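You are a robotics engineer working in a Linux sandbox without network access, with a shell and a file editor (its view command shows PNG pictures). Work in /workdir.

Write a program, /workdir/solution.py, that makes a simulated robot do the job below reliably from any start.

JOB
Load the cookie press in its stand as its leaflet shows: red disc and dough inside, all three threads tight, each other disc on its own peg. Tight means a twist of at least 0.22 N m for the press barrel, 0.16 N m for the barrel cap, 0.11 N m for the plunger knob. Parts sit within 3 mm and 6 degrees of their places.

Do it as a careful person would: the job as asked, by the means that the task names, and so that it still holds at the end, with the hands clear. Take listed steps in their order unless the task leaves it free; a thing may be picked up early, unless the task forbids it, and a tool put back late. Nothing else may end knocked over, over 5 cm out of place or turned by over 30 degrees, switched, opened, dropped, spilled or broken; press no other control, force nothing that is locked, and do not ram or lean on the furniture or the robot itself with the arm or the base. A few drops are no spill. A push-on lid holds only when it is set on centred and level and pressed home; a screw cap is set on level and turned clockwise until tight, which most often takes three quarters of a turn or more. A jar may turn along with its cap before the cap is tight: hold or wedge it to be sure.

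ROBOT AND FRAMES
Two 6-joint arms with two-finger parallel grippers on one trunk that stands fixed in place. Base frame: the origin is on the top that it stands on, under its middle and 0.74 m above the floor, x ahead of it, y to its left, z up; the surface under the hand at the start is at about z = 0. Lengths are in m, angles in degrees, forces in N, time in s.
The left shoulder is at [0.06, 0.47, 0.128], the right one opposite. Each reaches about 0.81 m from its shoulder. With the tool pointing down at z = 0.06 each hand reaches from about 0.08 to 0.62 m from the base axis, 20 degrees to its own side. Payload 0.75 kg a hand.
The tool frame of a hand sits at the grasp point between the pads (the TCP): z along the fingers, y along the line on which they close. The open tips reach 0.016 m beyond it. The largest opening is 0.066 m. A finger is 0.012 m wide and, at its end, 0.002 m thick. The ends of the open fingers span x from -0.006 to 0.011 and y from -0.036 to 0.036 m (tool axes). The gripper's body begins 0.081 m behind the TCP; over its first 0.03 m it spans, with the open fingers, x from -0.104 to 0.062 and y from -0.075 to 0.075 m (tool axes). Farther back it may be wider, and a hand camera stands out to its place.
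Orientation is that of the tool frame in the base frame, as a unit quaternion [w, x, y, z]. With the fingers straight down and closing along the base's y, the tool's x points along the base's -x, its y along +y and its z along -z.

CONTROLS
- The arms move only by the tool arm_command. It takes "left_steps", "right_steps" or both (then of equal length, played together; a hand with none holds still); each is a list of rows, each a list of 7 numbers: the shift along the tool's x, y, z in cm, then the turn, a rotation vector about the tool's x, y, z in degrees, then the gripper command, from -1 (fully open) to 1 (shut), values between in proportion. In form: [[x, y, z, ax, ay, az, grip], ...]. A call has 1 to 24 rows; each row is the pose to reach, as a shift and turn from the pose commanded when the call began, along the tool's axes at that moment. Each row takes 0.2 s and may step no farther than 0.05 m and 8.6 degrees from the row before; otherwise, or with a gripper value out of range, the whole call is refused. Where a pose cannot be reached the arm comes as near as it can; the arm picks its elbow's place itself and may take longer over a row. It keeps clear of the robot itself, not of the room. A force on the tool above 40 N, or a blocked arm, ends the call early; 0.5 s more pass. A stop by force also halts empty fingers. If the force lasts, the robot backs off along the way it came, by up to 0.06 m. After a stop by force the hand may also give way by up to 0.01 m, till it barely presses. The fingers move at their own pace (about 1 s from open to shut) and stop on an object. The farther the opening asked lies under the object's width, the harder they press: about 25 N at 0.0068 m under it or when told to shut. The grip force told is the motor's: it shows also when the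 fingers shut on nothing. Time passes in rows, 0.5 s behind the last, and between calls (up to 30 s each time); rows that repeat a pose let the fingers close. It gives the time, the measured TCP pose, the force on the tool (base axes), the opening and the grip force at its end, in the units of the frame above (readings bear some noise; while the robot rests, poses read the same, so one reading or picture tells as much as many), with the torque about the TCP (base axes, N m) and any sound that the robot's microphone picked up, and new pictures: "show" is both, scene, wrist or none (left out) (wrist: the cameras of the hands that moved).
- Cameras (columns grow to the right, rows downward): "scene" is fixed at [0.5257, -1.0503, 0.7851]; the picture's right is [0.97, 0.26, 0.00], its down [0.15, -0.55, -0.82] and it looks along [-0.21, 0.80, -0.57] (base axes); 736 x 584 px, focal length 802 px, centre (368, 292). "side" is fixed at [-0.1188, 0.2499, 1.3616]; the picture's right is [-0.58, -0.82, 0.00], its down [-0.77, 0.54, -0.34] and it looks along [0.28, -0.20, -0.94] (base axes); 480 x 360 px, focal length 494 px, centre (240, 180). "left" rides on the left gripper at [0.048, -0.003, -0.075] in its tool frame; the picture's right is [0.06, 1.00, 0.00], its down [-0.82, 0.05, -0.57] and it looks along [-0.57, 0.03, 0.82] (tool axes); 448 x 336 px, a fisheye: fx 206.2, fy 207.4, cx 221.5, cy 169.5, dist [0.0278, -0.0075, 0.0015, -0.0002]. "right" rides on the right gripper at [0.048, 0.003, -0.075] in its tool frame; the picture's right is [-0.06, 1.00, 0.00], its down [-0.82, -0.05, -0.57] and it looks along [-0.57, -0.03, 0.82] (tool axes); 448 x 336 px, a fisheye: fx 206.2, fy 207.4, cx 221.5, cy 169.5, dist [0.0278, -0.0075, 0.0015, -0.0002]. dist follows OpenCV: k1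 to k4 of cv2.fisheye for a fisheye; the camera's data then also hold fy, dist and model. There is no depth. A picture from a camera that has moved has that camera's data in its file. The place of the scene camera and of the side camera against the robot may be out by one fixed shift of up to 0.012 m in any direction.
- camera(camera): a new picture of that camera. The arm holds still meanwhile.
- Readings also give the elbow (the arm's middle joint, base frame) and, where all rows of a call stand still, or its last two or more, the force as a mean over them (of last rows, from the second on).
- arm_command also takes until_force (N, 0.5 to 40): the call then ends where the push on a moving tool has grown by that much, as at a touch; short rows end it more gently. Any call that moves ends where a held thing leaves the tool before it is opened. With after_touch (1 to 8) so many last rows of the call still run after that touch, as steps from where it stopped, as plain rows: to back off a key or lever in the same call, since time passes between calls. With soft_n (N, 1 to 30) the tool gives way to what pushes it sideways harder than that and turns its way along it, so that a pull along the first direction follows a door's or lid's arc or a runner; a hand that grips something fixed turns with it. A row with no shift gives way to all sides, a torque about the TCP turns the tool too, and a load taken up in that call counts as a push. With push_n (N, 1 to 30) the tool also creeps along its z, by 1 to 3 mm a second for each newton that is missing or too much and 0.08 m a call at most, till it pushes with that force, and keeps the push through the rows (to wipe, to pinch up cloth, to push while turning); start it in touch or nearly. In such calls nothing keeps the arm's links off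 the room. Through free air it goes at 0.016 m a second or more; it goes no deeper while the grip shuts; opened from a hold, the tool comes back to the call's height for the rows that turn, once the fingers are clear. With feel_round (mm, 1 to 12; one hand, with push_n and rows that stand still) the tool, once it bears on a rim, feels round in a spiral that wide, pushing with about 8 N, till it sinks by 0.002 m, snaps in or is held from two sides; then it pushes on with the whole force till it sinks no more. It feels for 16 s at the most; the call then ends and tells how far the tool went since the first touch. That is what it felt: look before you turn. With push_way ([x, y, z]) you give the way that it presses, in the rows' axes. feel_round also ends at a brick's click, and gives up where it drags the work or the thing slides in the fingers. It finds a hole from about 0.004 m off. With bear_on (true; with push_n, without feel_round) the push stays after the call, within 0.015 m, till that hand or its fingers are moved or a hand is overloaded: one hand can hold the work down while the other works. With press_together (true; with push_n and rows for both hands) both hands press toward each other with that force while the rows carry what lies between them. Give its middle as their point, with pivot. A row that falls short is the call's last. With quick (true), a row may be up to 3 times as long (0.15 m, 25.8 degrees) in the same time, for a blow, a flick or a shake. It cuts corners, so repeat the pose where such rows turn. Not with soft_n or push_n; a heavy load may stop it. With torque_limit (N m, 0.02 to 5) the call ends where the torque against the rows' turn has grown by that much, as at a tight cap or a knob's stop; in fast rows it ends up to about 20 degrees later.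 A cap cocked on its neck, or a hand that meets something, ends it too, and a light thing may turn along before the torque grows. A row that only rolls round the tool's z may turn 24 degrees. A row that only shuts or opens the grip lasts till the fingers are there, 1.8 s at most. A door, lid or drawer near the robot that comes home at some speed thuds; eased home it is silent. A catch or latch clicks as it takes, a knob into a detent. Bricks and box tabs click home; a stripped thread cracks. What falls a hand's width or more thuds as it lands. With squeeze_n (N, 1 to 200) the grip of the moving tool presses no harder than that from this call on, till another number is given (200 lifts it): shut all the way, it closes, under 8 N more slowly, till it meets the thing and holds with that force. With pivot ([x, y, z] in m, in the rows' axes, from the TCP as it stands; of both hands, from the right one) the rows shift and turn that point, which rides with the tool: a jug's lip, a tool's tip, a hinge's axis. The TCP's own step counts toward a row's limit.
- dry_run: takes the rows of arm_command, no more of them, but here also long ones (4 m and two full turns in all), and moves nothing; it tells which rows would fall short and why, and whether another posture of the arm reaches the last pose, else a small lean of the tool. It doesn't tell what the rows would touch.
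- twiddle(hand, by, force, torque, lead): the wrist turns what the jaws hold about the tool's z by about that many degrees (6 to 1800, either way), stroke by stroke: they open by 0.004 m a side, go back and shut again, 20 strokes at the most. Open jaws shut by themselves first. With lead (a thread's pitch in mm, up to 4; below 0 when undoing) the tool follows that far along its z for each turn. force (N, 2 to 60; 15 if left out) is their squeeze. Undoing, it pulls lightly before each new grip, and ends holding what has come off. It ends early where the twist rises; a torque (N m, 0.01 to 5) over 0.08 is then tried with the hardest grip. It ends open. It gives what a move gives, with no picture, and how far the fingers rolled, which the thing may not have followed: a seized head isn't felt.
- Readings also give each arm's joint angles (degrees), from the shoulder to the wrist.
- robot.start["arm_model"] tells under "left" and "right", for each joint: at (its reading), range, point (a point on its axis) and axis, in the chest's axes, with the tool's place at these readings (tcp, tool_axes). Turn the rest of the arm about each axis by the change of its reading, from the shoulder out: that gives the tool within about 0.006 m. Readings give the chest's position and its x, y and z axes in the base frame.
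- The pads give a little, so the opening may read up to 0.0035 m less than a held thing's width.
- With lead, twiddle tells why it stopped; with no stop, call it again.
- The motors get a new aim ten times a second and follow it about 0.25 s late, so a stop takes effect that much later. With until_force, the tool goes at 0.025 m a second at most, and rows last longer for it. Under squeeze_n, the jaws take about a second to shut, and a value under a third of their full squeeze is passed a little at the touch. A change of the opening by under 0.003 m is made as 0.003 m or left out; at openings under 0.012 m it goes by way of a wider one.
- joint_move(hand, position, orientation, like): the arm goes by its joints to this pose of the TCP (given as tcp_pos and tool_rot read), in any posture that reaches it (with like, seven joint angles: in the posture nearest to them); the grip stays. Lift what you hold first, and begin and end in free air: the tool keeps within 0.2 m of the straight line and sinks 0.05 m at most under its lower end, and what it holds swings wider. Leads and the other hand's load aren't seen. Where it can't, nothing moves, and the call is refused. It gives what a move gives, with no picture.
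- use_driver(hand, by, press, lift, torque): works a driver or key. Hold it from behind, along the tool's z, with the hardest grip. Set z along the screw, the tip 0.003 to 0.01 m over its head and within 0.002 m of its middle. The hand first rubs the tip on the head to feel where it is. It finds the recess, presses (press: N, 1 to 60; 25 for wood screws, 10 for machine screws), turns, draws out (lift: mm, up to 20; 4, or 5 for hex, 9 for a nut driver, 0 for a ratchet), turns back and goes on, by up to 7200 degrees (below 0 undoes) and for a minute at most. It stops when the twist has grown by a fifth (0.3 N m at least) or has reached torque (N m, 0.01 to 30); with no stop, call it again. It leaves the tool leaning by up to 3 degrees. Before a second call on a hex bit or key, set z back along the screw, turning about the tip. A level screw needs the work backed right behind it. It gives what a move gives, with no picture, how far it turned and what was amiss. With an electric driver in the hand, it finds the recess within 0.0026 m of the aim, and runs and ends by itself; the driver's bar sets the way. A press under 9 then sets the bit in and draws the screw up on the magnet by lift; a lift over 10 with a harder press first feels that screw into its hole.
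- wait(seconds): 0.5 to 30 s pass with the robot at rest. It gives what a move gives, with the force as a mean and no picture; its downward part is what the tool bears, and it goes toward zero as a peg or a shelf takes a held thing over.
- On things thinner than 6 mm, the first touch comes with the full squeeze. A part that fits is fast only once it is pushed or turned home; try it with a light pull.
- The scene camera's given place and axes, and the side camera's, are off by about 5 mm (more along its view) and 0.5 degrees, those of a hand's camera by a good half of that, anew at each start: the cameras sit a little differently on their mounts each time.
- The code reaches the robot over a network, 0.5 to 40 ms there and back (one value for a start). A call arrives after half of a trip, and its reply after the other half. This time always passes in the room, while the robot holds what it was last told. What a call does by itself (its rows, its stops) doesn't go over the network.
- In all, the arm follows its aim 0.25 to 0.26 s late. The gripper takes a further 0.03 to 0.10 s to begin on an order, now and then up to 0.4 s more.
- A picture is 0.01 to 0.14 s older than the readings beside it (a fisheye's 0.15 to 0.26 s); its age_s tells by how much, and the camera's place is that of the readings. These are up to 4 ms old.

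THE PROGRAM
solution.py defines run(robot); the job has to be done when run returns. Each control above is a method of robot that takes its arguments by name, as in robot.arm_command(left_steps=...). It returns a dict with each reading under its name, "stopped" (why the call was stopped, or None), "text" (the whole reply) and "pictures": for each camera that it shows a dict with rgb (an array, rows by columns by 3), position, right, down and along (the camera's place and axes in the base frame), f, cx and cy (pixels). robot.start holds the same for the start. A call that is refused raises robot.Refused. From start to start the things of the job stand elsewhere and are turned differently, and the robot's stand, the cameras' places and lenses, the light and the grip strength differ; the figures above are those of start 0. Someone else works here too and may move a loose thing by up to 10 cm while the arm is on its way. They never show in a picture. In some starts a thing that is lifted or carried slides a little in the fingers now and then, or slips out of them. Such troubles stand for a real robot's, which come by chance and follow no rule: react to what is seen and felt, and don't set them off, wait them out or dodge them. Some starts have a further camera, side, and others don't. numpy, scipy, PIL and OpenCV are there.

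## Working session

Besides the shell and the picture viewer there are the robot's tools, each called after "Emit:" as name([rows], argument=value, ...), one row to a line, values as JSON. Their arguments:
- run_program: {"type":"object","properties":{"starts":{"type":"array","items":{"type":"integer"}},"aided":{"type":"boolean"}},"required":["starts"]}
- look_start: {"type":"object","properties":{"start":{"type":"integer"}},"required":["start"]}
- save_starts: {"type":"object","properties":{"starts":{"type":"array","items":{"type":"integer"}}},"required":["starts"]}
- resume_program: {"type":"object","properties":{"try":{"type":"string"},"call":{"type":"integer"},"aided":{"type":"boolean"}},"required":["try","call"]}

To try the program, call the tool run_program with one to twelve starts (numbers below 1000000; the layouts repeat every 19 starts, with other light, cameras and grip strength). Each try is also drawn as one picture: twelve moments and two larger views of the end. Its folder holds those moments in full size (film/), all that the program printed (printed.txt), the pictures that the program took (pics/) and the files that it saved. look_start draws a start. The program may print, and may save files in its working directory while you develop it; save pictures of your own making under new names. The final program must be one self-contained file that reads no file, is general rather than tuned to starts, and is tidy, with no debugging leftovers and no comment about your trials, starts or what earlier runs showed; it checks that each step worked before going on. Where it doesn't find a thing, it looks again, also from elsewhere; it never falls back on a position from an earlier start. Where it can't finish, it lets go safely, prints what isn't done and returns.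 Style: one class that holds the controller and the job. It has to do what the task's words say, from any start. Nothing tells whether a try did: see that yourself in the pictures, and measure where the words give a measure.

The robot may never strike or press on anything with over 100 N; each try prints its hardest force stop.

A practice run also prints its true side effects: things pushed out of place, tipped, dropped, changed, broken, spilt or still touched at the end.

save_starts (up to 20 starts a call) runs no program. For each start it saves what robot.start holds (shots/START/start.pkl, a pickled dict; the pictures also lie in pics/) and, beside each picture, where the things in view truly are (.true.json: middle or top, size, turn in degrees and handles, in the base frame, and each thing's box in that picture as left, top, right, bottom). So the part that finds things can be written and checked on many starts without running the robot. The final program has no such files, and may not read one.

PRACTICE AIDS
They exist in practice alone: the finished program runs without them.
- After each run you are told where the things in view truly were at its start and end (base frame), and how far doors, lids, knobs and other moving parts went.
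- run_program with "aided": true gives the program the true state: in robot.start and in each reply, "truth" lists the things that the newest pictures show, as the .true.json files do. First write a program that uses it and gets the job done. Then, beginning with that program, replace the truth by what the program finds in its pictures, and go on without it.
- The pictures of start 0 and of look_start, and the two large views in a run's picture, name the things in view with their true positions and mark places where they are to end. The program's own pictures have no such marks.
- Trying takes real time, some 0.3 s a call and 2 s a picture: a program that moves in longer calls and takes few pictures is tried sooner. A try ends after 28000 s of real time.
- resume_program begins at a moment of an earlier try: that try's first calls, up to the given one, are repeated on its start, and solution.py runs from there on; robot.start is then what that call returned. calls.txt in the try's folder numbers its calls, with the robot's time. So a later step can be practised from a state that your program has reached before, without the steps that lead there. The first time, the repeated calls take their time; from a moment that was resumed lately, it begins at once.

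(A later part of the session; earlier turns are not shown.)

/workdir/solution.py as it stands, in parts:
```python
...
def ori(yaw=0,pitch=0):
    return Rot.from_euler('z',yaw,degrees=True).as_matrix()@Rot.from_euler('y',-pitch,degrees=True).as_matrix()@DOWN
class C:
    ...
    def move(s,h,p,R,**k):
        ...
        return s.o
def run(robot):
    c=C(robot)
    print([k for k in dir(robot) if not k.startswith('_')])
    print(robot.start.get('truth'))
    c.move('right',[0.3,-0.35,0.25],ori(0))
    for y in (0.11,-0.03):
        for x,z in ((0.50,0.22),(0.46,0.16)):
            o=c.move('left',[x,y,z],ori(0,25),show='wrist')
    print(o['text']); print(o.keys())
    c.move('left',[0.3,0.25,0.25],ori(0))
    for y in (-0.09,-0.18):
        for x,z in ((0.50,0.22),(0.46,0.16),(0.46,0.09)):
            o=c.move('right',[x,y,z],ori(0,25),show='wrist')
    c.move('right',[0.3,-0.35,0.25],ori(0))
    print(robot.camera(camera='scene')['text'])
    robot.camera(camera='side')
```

Emit:
run_program(starts=[0], aided=true)

```text
start 0: the program ran to its end; ended at 22 s after 15 calls; force stops 0; side effects: none; picture: runs/002_start0/film.png
truly, at the start (base frame, m): press stand middle [0.207, -0.053, 0.028], turned 155.0 degrees; nose ring middle [0.43, 0.34, 0.01], turned -38.0 degrees; blue disc middle [0.234, -0.242, 0.016], turned -112.0 degrees; red disc middle [0.302, -0.269, 0.016], turned -112.0 degrees; green disc middle [0.371, -0.297, 0.016], turned -112.0 degrees; yellow disc middle [0.44, -0.324, 0.016], turned -112.0 degrees; chilled dough log middle [0.257, 0.248, 0.034], turned -75.0 degrees; press plunger middle [0.138, 0.116, 0.045], turned 68.0 degrees; press barrel middle [0.481, 0.205, 0.026], turned -3.0 degrees; barrel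 cap middle [0.26, 0.122, 0.009], turned 176.0 degrees; plunger knob middle [0.39, 0.127, 0.016], turned -73.0 degrees; white saucer middle [0.257, 0.248, 0.007], turned -75.0 degrees; ribbed drainer middle [0.337, -0.283, 0.007], turned -112.0 degrees; press leaflet middle [0.634, -0.03, 0.133], turned -90.0 degrees
truly, at the end (base frame, m): press stand middle [0.207, -0.053, 0.028], turned 155.0 degrees; nose ring middle [0.43, 0.34, 0.01], turned -38.0 degrees; blue disc middle [0.234, -0.242, 0.016], turned -112.0 degrees; red disc middle [0.302, -0.269, 0.016], turned -112.0 degrees; green disc middle [0.371, -0.297, 0.016], turned -112.0 degrees; yellow disc middle [0.44, -0.324, 0.016], turned -112.0 degrees; chilled dough log middle [0.257, 0.248, 0.034], turned -75.0 degrees; press plunger middle [0.138, 0.116, 0.045], turned 68.0 degrees; press barrel middle [0.481, 0.205, 0.026], turned -3.0 degrees; barrel cap middle [0.26, 0.122, 0.009], turned 176.0 degrees; plunger knob middle [0.39, 0.127, 0.016], turned -73.0 degrees; white saucer middle [0.257, 0.248, 0.007], turned -75.0 degrees; ribbed drainer middle [0.337, -0.283, 0.007], turned -112.0 degrees; sugar bee middle [0.305, -0.58, 0.038], turned 0.0 degrees; sugar bee middle [0.253, -0.58, 0.038], turned 0.0 degrees; cake pillar middle [0.357, -0.58, 0.05], turned -90.0 degrees
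03, 0.133], 'size': [0.42, 0.193, 0.265], 'yaw': -90.0, 'tilt': 0, 'foot_top_z': [0.0, 0.265]}]
right [ 0.3  -0.35  0.25] err [-0.2  1.2  0.2] [ 0.3  0.1 -0.3] [1.6, 1.3, 0.4] None 2.1
left [0.5  0.11 0.22] err [-3.   0.7  0.9] [-0.1  0.7  0.1] [-2.8, 3.2, -2.2] None 3.9
left [0.46 0.11 0.16] err [ 2.3 -1.1 -9.8] [0.6 1.  0.1] [1.9, -3.6, 0.8] None 5.0
left [ 0.5  -0.03  0.22] err [-17.8  62.4 -25.5] [-0.2  0.   0.1] [-2.0, 2.8, -0.4] None 6.5
left [ 0.46 -0.03  0.16] err [-17.   61.5 -40. ] [ 1.   0.9 -0.1] [2.9, -5.0, 0.7] None 7.6
t: 7.6
left_tcp_pos: [0.443, 0.0315, 0.12]
left_tool_rot: [0.209, 0.003, 0.978, 0.008]
left_wrist_force: [2.9, -5.0, 0.7]
left_wrist_torque: [0.01, 0.08, 0.03]
left_finger_gap: 0.066
left_gripper_force: 0.1
left_joint angles: [55.6, 39.1, 0.0, 54.9, -21.0, 73.7, 59.1]
left_elbow: [0.193, 0.2759, 0.323]
right_tcp_pos: [0.2992, -0.3492, 0.2498]
right_tool_rot: [-0.002, 0.003, 1.0, 0.003]
right_wrist_force: [1.0, 1.1, 0.4]
right_wrist_torque: [-0.02, -0.01, -0.02]
right_finger_gap: 0.066
right_gripper_force: 0.0
right_joint angles: [26.5, -17.1, 0.0, 103.8, 0.4, 93.4, 26.8]
right_elbow: [0.0318, -0.4841, 0.4319]
left joints allow a turn about the tool's z of: [230.0, -110.0]
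chest position: [0.0, -0.0, 0.1281]
chest axes: [[1.0, 0.0, 0.0], [0.0, 1.0, 0.0], [0.0, 0.0, 1.0]]
dict_keys(['stopped', 'text', 't', 'left_tcp_pos', 'left_tool_rot', 'left_wrist_force', 'left_wrist_torque', 'left_finger_gap', 'left_gripper_force', 'left_joint angles', 'left_elbow', 'right_tcp_pos', 'right_tool_rot', 'right_wrist_force', 'right_wrist_torque', 'right_finger_gap', 'right_gripper_force', 'right_joint angles', 'right_elbow', "left joints allow a turn about the tool's z of", 'chest position', 'chest axes', 'truth', 'pictures'])
left [0.3  0.25 0.25] err [-14.9  60.3 -27.8] [-0.3 -0.2  0.2] [1.4, -1.4, 1.0] None 10.6
right [ 0.5  -0.09  0.22] err [-2.8 -0.7  0.7] [ 0.4  0.6 -0. ] [-2.7, -3.4, -2.2] None 13.3
right [ 0.46 -0.09  0.16] err [ -0.4   0.3 -10.1] [-0.6  1.1 -0. ] [2.4, 2.9, 0.7] None 14.4
right [ 0.46 -0.09  0.09] err [0.2 0.3 5.4] [0.6 0.  0. ] [-0.8, 0.4, 1.3] None 15.5
right [ 0.5  -0.18  0.22] err [  0.6  -1.4 -13.1] [-0.6  1.2 -0.1] [0.8, 0.0, -0.7] None 17.2
right [ 0.46 -0.18  0.16] err [ 0.5  0.4 -7.7] [-0.3  1.1 -0.2] [1.1, 3.5, 0.3] None 18.4
right [ 0.46 -0.18  0.09] err [0.2 1.2 6.2] [ 0.8  0.  -0.3] [-0.2, -0.3, -0.2] None 19.5
right [ 0.3  -0.35  0.25] err [-1.6 -0.9 -3.1] [ 0.1  0.3 -0.2] [0.7, 0.9, -0.8] None 22.0
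taken
```

```bash
cd /workdir; ls runs/002_start0 runs/002_start0/*/; cat runs/002_start0/calls.txt | cut -c1-200; python3 - <<'E'
from PIL import Image
import glob
fs=sorted(f for f in glob.glob('runs/002_start0/pics/*.png') if ('left' in f or 'right' in f) and '000' not in f.split('/')[-1])
print(fs)
W=Image.new('RGB',(448*4,336*3))
for k,f in enumerate(fs[:12]): W.paste(Image.open(f).rotate(180),(k%4*448,k//4*336))
W.save('v/m.png')
E
```

```text
runs/002_start0:
calls.txt
film
film.png
pics
printed.txt
solution.py

runs/002_start0/film/:
00_0s.png
01_0s.png
02_6s.png
03_6s.png
04_13s.png
05_13s.png
06_18s.png
07_18s.png
08_22s.png
09_22s.png
10_22s.png
11_22s.png

runs/002_start0/pics/:
000_left.json
000_left.png
000_right.json
000_right.png
000_scene.json
000_scene.png
000_side.json
000_side.png
002_left.json
002_left.png
003_left.json
003_left.png
004_left.json
004_left.png
006_left.json
006_left.png
008_right.json
008_right.png
010_right.json
010_right.png
011_right.json
011_right.png
012_right.json
012_right.png
013_right.json
013_right.png
015_right.json
015_right.png
017_scene.json
017_scene.png
018_side.json
018_side.png
1 2.1 s arm_command
2 3.9 s arm_command
3 5.0 s arm_command
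4 6.5 s arm_command
5 7.6 s arm_command
6 10.6 s arm_command
7 13.3 s arm_command
8 14.4 s arm_command
9 15.5 s arm_command
10 17.2 s arm_command
11 18.4 s arm_command
12 19.5 s arm_command
13 22.0 s arm_command
14 22.0 s camera
15 22.0 s camera
['runs/002_start0/pics/002_left.png', 'runs/002_start0/pics/003_left.png', 'runs/002_start0/pics/004_left.png', 'runs/002_start0/pics/006_left.png', 'runs/002_start0/pics/008_right.png', 'runs/002_start0/pics/010_right.png', 'runs/002_start0/pics/011_right.png', 'runs/002_start0/pics/012_right.png', 'runs/002_start0/pics/013_right.png', 'runs/002_start0/pics/015_right.png']
```

View /workdir/v/m.png

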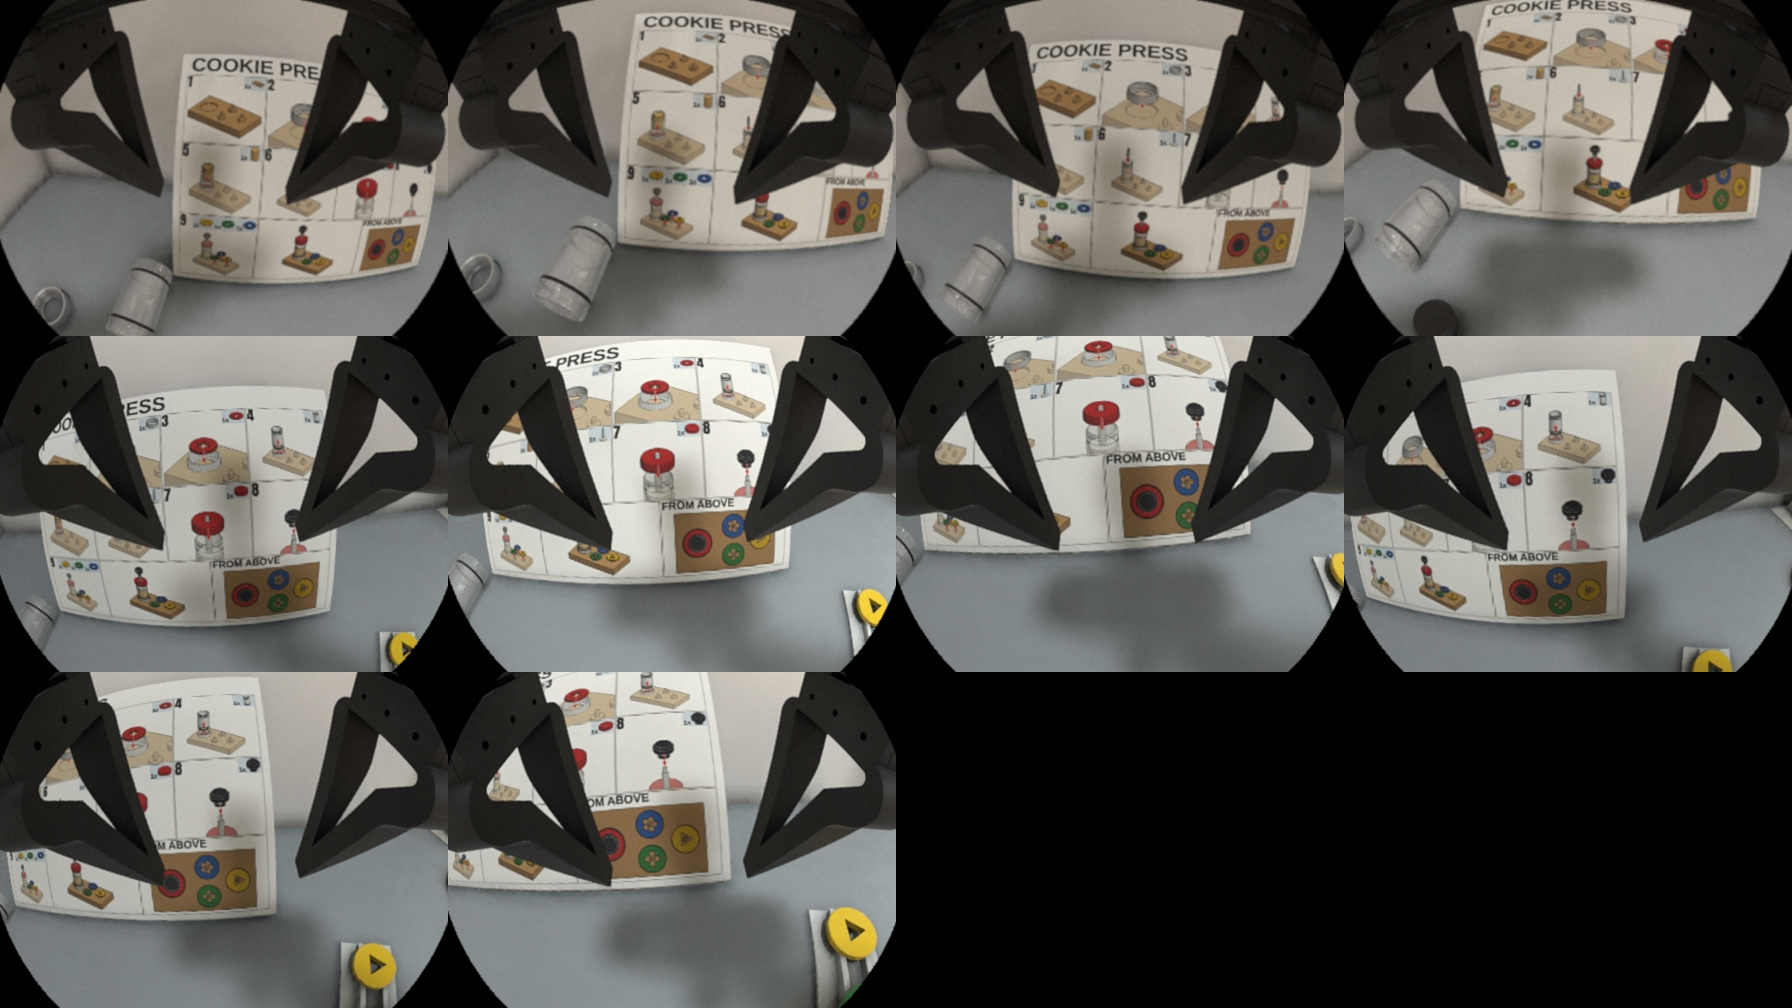

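```bash
cd /workdir; python3 - <<'E'
s=open('solution.py').read()
s=s[:s.index('def run(robot)')]
open('lib0.py','w').write(s)
open('solution.py','w').write(s+'''
def run(robot):
    import os; print(os.getcwd(), os.listdir('.'), os.path.exists('/workdir/lib0.py'))
    c=C(robot)
    T={t['name']:t for t in robot.start['truth']}
    c.move('right',[0.3,-0.35,0.25],ori(0))
    def look(h,p,yaw,pitch,dist):
        R=ori(yaw,pitch)
        tcp=np.array(p)-R@np.array([0.012,0,dist])
        c.move(h,tcp+[0,0,0.06],R)
        c.move(h,tcp,R,show='wrist')
        c.move(h,tcp+[0,0,0.06],R)
    def top(n): 
        t=T[n]; return [t['centre'][0],t['centre'][1],t['foot_top_z'][1]]
    look('left',top('nose ring'),0,0,0.03)
    look('left',top('nose ring'),0,35,0.04)
    look('left',top('press barrel'),0,0,0.03)
    look('left',top('press barrel'),-80,20,0.03)
    look('left',top('plunger knob'),0,0,0.03)
    look('left',top('plunger knob'),0,50,0.04)
    look('left',top('barrel cap'),0,0,0.03)
    look('left',top('barrel cap'),0,40,0.04)
    look('left',top('chilled dough log'),0,0,0.03)
    look('left',top('press plunger'),-45,0,0.025)
    look('left',top('press plunger'),-90,50,0.02)
    c.move('left',[0.3,0.35,0.25],ori(0))
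    a=np.radians(155); u=np.array([np.cos(a),np.sin(a),0]); p=np.array(top('press stand'))
    look('right',p-0.065*u,0,0,0.02)
    look('right',p+0.04*u,0,0,0.03)
    look('right',p+0.04*u,60,50,0.04)
    look('right',p,60,0,0.1)
    look('right',top('red disc'),0,0,0.03)
    look('right',top('blue disc'),0,0,0.03)
    look('right',top('green disc'),0,0,0.03)
    look('right',top('yellow disc'),0,0,0.03)
    look('right',top('red disc'),60,50,0.04)
''')
E
cat > mont.py <<'E'
import sys,glob
from PIL import Image, ImageDraw
def mont(fs,cols,scale=1,out='v/m.png',rot=True,crop=None):
    ims=[]
    for f in fs:
        im=Image.open(f).convert('RGB')
        if rot and im.size==(448,336): im=im.rotate(180)
        if crop: im=im.crop(crop)
        im=im.resize((int(im.width*scale),int(im.height*scale)),Image.BICUBIC)
        ImageDraw.Draw(im).text((3,3),f.split('/')[-1],fill=(255,255,0))
        ims.append(im)
    w=max(i.width for i in ims);h=max(i.height for i in ims)
    W=Image.new('RGB',(w*cols,h*((len(ims)+cols-1)//cols)))
    for k,im in enumerate(ims): W.paste(im,(k%cols*w,k//cols*h))
    W.save(out)
E
```

```text
(no output)
```

Emit:
run_program(starts=[0], aided=true)

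```text
start 0: the program ran to its end; ended at 80 s after 62 calls; force stops 0; side effects: none; picture: runs/003_start0/film.png
truly, at the start (base frame, m): press stand middle [0.207, -0.053, 0.028], turned 155.0 degrees; nose ring middle [0.43, 0.34, 0.01], turned -38.0 degrees; blue disc middle [0.234, -0.242, 0.016], turned -112.0 degrees; red disc middle [0.302, -0.269, 0.016], turned -112.0 degrees; green disc middle [0.371, -0.297, 0.016], turned -112.0 degrees; yellow disc middle [0.44, -0.324, 0.016], turned -112.0 degrees; chilled dough log middle [0.257, 0.248, 0.034], turned -75.0 degrees; press plunger middle [0.138, 0.116, 0.045], turned 68.0 degrees; press barrel middle [0.481, 0.205, 0.026], turned -3.0 degrees; barrel cap middle [0.26, 0.122, 0.009], turned 176.0 degrees; plunger knob middle [0.39, 0.127, 0.016], turned -73.0 degrees; white saucer middle [0.257, 0.248, 0.007], turned -75.0 degrees; ribbed drainer middle [0.337, -0.283, 0.007], turned -112.0 degrees; press leaflet middle [0.634, -0.03, 0.133], turned -90.0 degrees
truly, at the end (base frame, m): press stand middle [0.207, -0.053, 0.028], turned 155.0 degrees; nose ring middle [0.43, 0.34, 0.01], turned -38.0 degrees; blue disc middle [0.234, -0.242, 0.016], turned -112.0 degrees; red disc middle [0.302, -0.269, 0.016], turned -112.0 degrees; green disc middle [0.371, -0.297, 0.016], turned -112.0 degrees; yellow disc middle [0.44, -0.324, 0.016], turned -112.0 degrees; chilled dough log middle [0.257, 0.248, 0.034], turned -75.0 degrees; press plunger middle [0.138, 0.116, 0.045], turned 68.0 degrees; press barrel middle [0.481, 0.205, 0.026], turned -3.0 degrees; barrel cap middle [0.264, 0.061, 0.009], turned -180.0 degrees; plunger knob middle [0.39, 0.127, 0.016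], turned -73.0 degrees; ribbed drainer middle [0.337, -0.283, 0.007], turned -112.0 degrees; white saucer middle [0.257, 0.248, 0.007], turned -75.0 degrees; sugar bee middle [0.305, -0.58, 0.038], turned 0.0 degrees; sugar bee middle [0.253, -0.58, 0.038], turned 0.0 degrees; cake pillar middle [0.357, -0.58, 0.05], turned -90.0 degrees
5 -2.6  2.1] [-0.1  0.2 -0.2] [-0.8, -1.8, -0.1] None 49.1
right [ 0.278 -0.08   0.075] err [-1.6  0.6  4.7] [ 0.5 -0.2 -0.2] [0.5, 0.3, 1.4] None 50.2
right [ 0.278 -0.08   0.135] err [ -2.2  -0.1 -10.5] [-1.   0.6 -0.2] [0.4, -0.1, -2.0] None 51.1
right [ 0.183 -0.036  0.145] err [-2.9 -0.4 -4.1] [-0.6  0.  -0.1] [0.0, -1.9, -0.5] None 52.5
right [ 0.183 -0.036  0.085] err [-1.6  2.9  5.5] [ 0.3 -0.3 -0.2] [-0.8, 0.7, 1.0] None 53.4
right [ 0.183 -0.036  0.145] err [-2.3  1.  -9. ] [-1.1  0.1 -0.2] [0.1, 1.4, -2.0] None 54.3
right [ 0.159 -0.056  0.15 ] err [ 1.6  1.8 -2. ] [-0.7  0.2 -1.1] [-0.1, 2.0, 0.1] None 56.8
right [ 0.159 -0.056  0.09 ] err [0.5 2.3 7.1] [ 0.7  0.1 -0.8] [0.5, 0.6, 0.9] None 57.7
right [ 0.159 -0.056  0.15 ] err [ 0.2 -1.4 -6.3] [-1.  -0.3 -0.3] [1.1, 0.5, -0.7] None 58.6
right [ 0.213 -0.043  0.215] err [0.5 0.  2.4] [ 0.  -0.3 -0.4] [-0.5, -2.7, -1.1] None 60.5
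right [ 0.213 -0.043  0.155] err [1.6 1.8 7. ] [ 0.1 -0.2 -0.3] [-0.1, 0.1, 0.9] None 61.5
right [ 0.213 -0.043  0.215] err [ 1.2 -0.1 -3.4] [-0.6  0.2 -0.3] [-0.6, -1.4, -0.1] None 62.4
right [ 0.314 -0.269  0.109] err [-2.2  2.8 -0.1] [0.  0.5 0. ] [1.2, 1.5, -0.8] None 64.7
right [ 0.314 -0.269  0.049] err [-2.1  2.5  5.6] [ 0.7 -0.3 -0.1] [0.9, 0.3, 0.7] None 65.8
right [ 0.314 -0.269  0.109] err [-3.8  0.8 -6.3] [-0.1  0.7 -0.1] [-0.2, 0.1, -1.1] None 66.7
right [ 0.246 -0.242  0.109] err [-0.1  3.9 -0.5] [ 0.1  0.3 -0.3] [0.5, 1.6, -0.5] None 67.8
right [ 0.246 -0.242  0.049] err [-0.9  5.   5.8] [ 0.7 -0.2 -0.3] [-0.6, -0.5, 1.1] None 68.8
right [ 0.246 -0.242  0.109] err [-3.5  1.3 -5.4] [-0.2  0.6 -0.3] [0.3, 0.2, -1.3] None 69.7
right [ 0.383 -0.297  0.109] err [-6.   0.9 -0.2] [ 0.5  0.2 -0.3] [-2.1, -1.8, -0.3] None 71.2
right [ 0.383 -0.297  0.049] err [-1.1  3.2  4.1] [ 0.7 -0.1 -0.2] [0.1, -0.1, 1.1] None 72.1
right [ 0.383 -0.297  0.109] err [-6.1  0.7 -7.3] [ 0.1  1.1 -0.1] [0.1, 0.2, -1.3] None 73.0
right [ 0.452 -0.324  0.109] err [-6.6 -0.3  0.4] [ 0.5  0.3 -0.3] [-2.2, -0.8, -1.0] None 74.1
right [ 0.452 -0.324  0.049] err [-2.6  1.   4.2] [ 0.7  0.  -0.3] [0.6, 0.1, 0.9] None 75.0
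right [ 0.452 -0.324  0.109] err [-5.6  0.3 -9.1] [ 0.2  1.5 -0.1] [0.2, 0.2, -1.0] None 76.0
right [ 0.291 -0.289  0.114] err [-1.8  2.1  2.5] [ 0.1  0.1 -0.1] [0.9, 1.1, 1.1] None 78.5
right [ 0.291 -0.289  0.054] err [-1.2  1.9  5.4] [ 0.3 -0.5  0.2] [0.6, 0.3, 0.6] None 79.4
right [ 0.291 -0.289  0.114] err [-4.7 -1.2 -2.4] [ 0.6  0.9 -0.4] [0.4, 1.3, -1.2] None 80.3
```

```bash
cd /workdir; head -3 runs/003_start0/printed.txt | cut -c1-300; python3 - <<'E'
from mont import *
fs=sorted(f for f in glob.glob('runs/003_start0/pics/*.png') if '000' not in f.split('/')[-1])
mont(fs[:11],4,1.2,'v/a.png'); mont(fs[11:],3,1.4,'v/b.png')
E
```

```text
/workdir/runs/003_start0 ['.link', 'solution.py', 'printed.txt', 'pics'] True
right [ 0.3  -0.35  0.25] err [-0.3  1.7  0.3] [ 0.5  0.2 -0.3] [1.6, 1.3, 0.3] None 2.2
left [0.442 0.34  0.11 ] err [-0.6 -0.1  4.3] [-0.5  0.   0.1] [0.5, 0.0, 0.3] None 4.7
```

View /workdir/v/a.png

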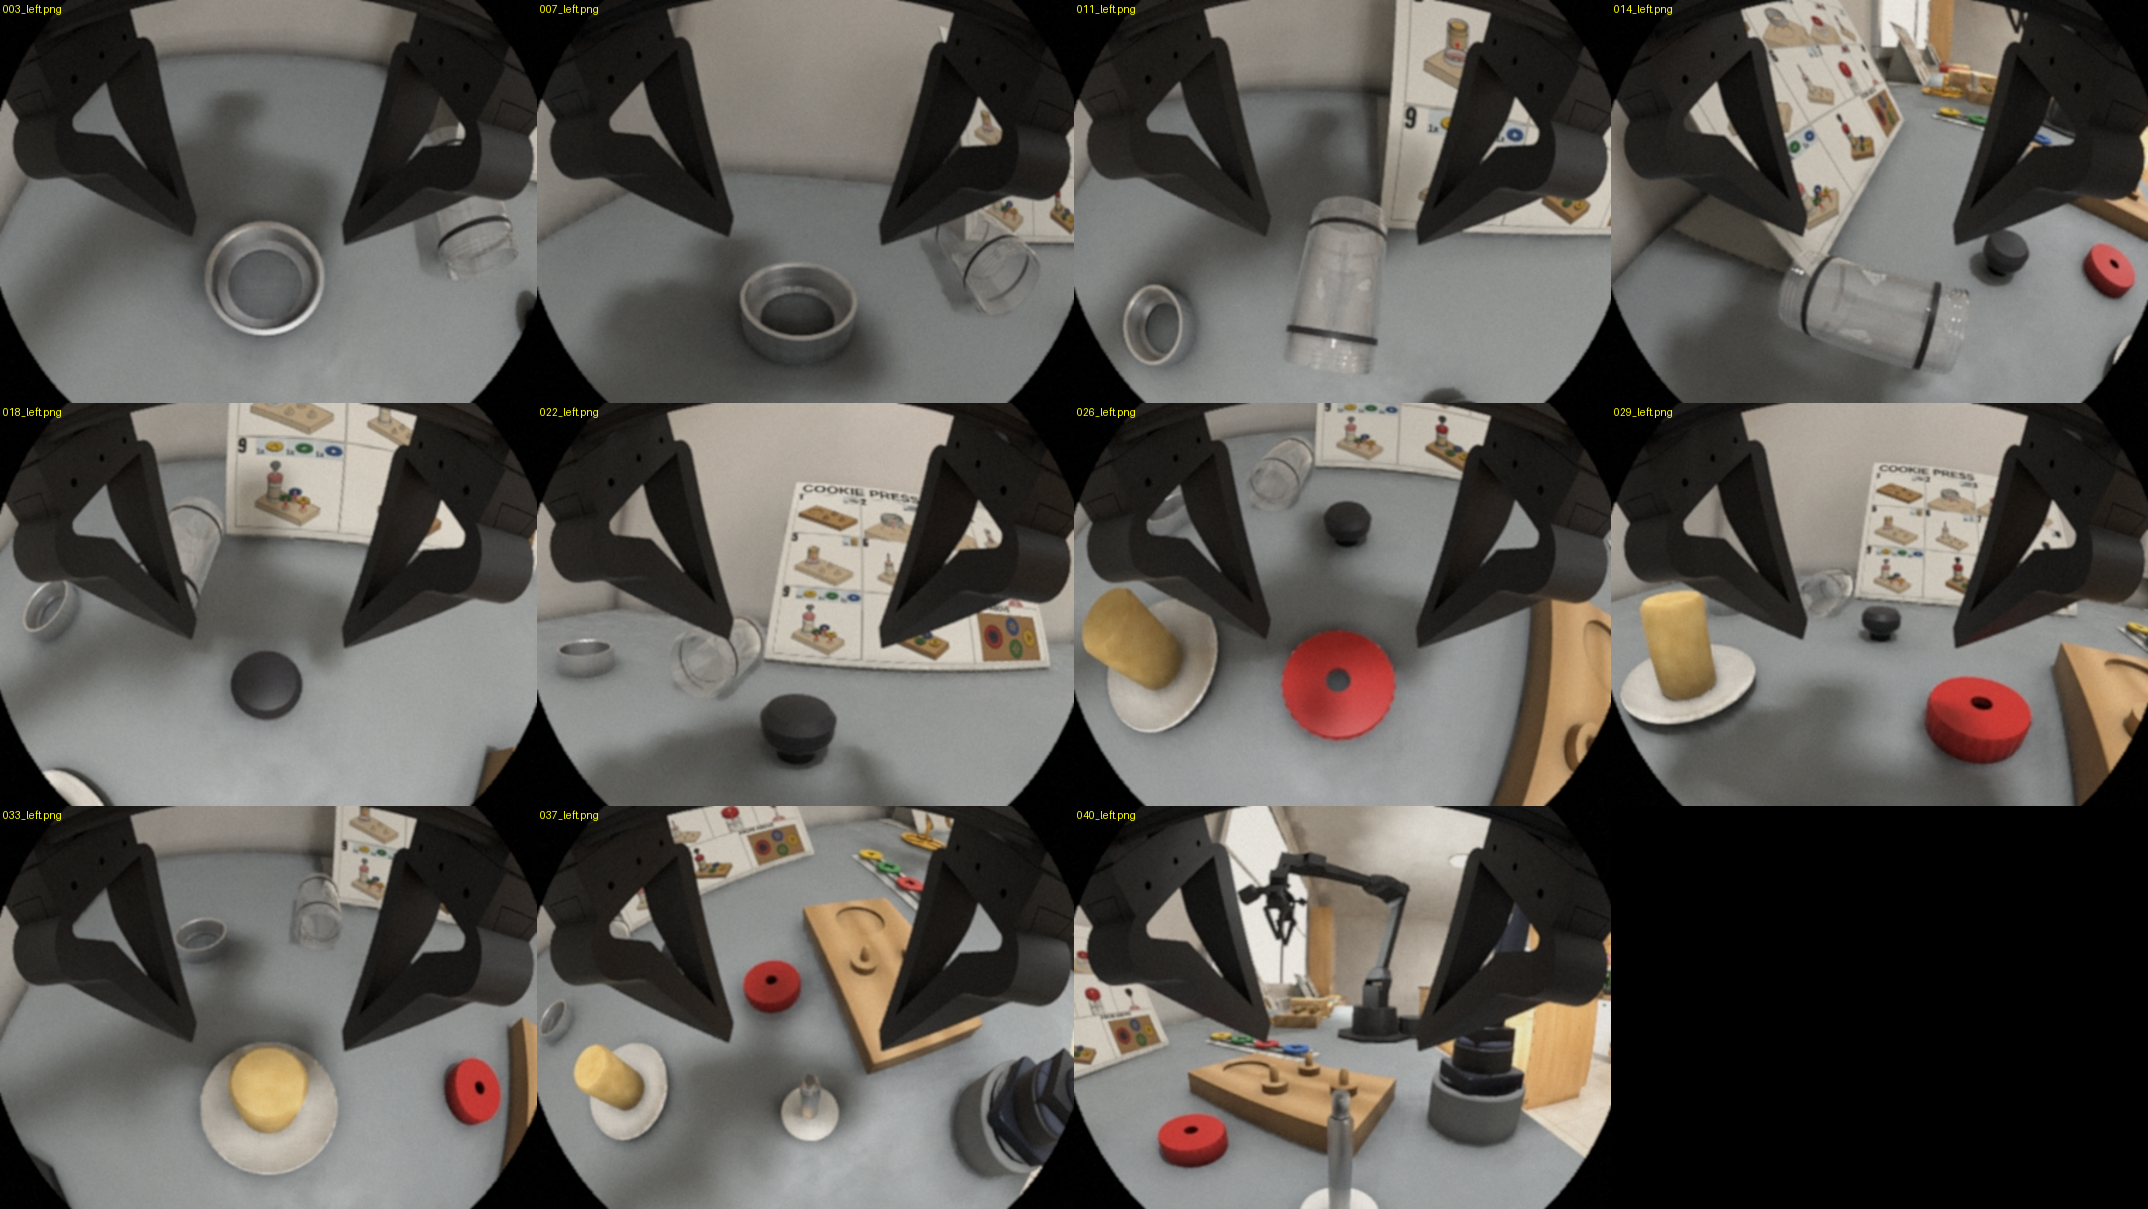

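View /workdir/v/b.png

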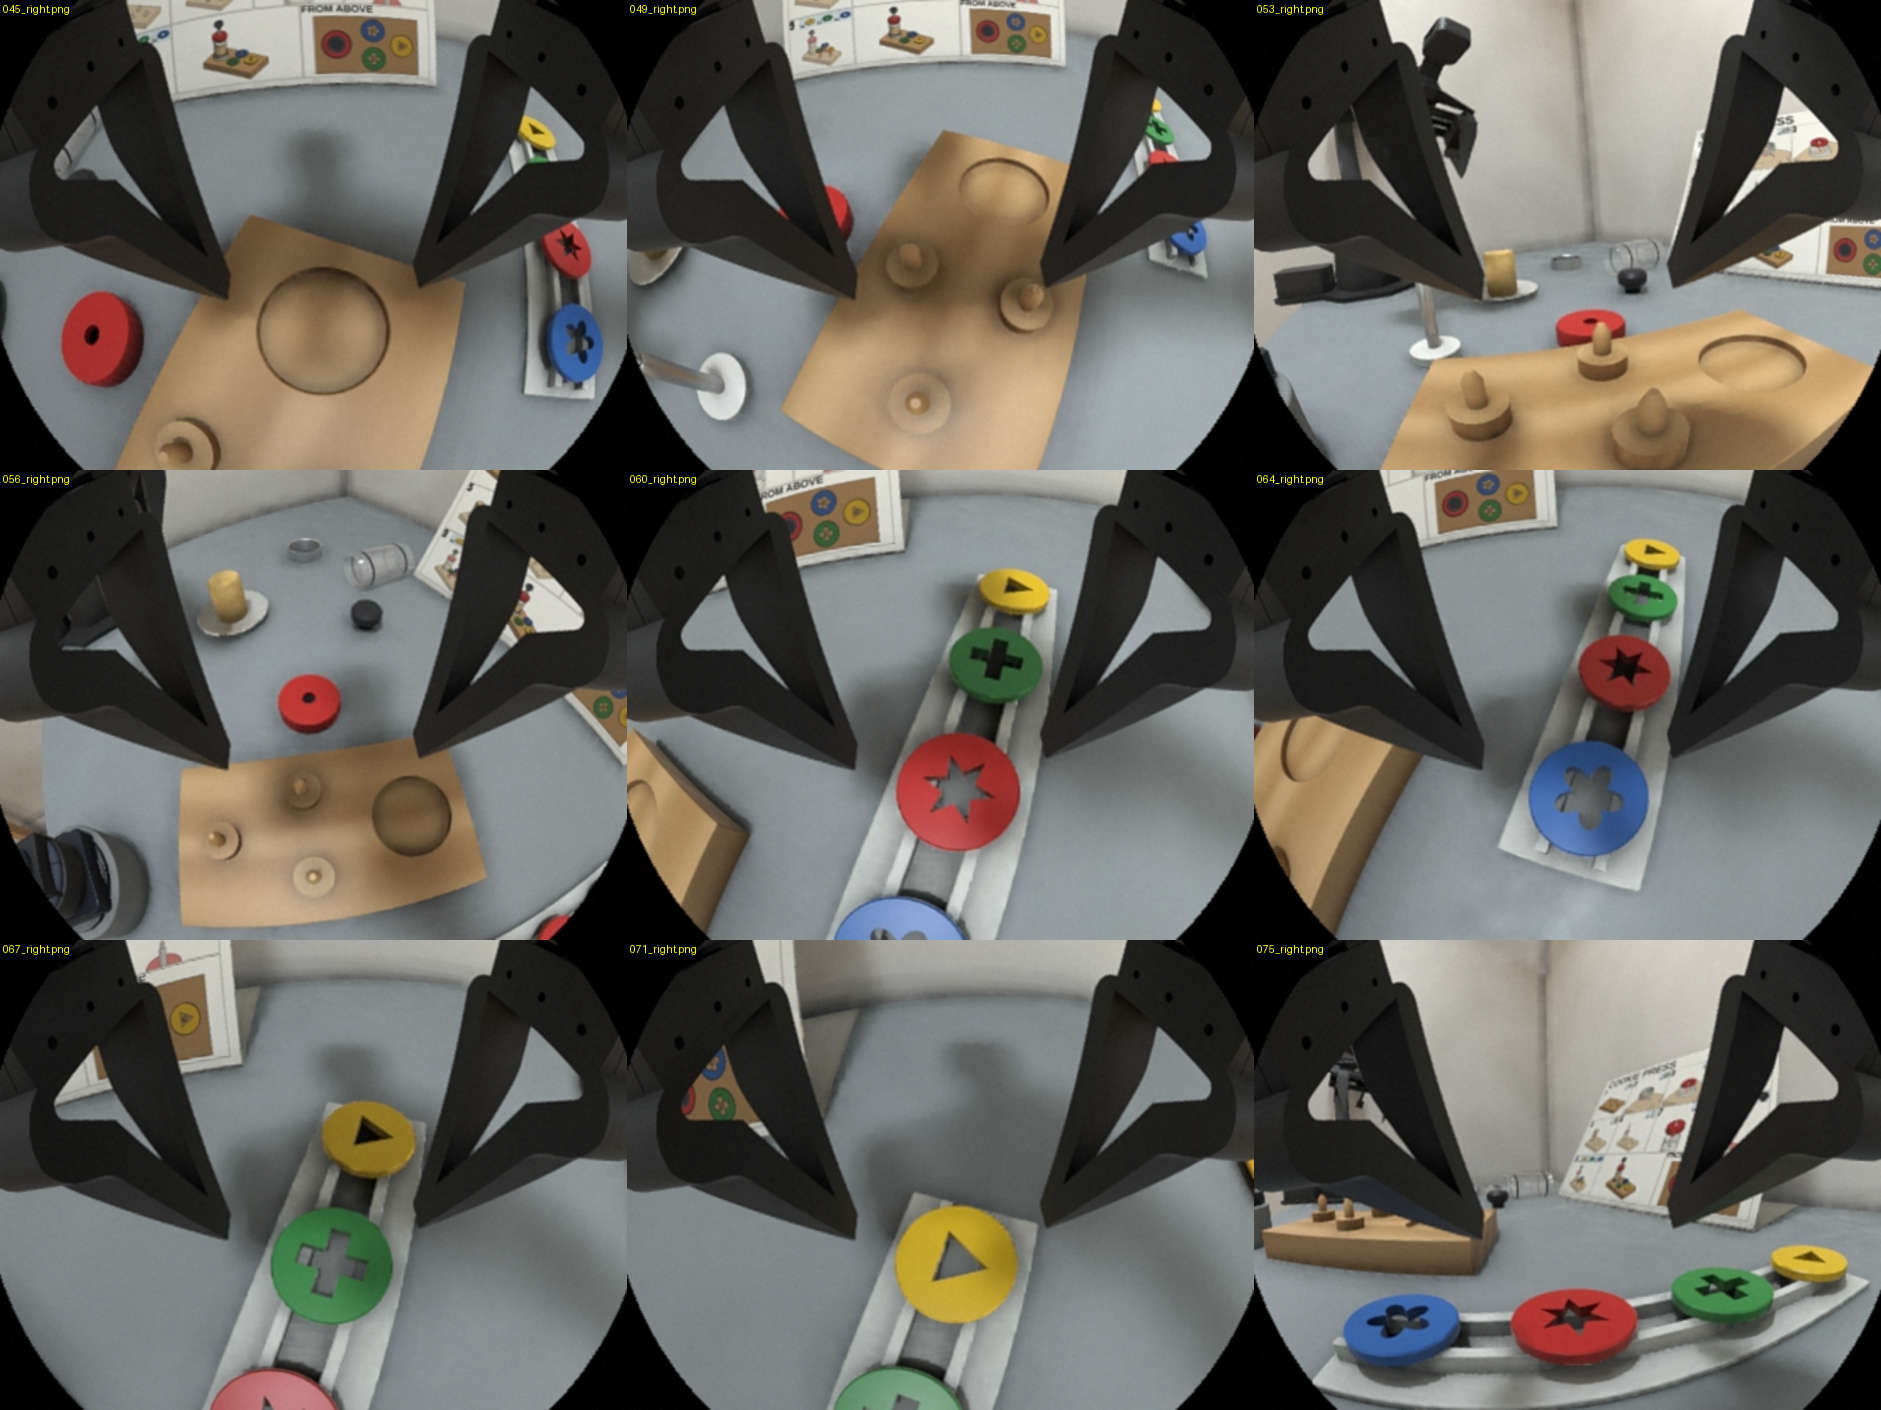

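```bash
cd /workdir; python3 - <<'E'
from PIL import Image, ImageOps
def c(n,box,s):
    im=Image.open(f'runs/003_start0/pics/{n}.png').convert('RGB').rotate(180).crop(box)
    return ImageOps.autocontrast(im.resize((int(im.width*s),int(im.height*s)),Image.LANCZOS),preserve_tone=True)
L=[c('014_left',(130,190,310,330),3.5),c('011_left',(150,150,290,325),3),c('040_left',(170,220,280,336),4.5),c('037_left',(190,210,270,290),6),c('003_left',(160,175,280,290),4.5),c('007_left',(155,200,280,315),4.5),c('022_left',(170,230,265,310),5.5),c('026_left',(165,180,280,290),4.5),c('053_right',(100,210,330,336),2.7)]
W=Image.new('RGB',(630*3,530*3))
for k,im in enumerate(L): W.paste(im,(k%3*630,k//3*530))
W.save('v/a.png')
E
```

```text
(no output)
```

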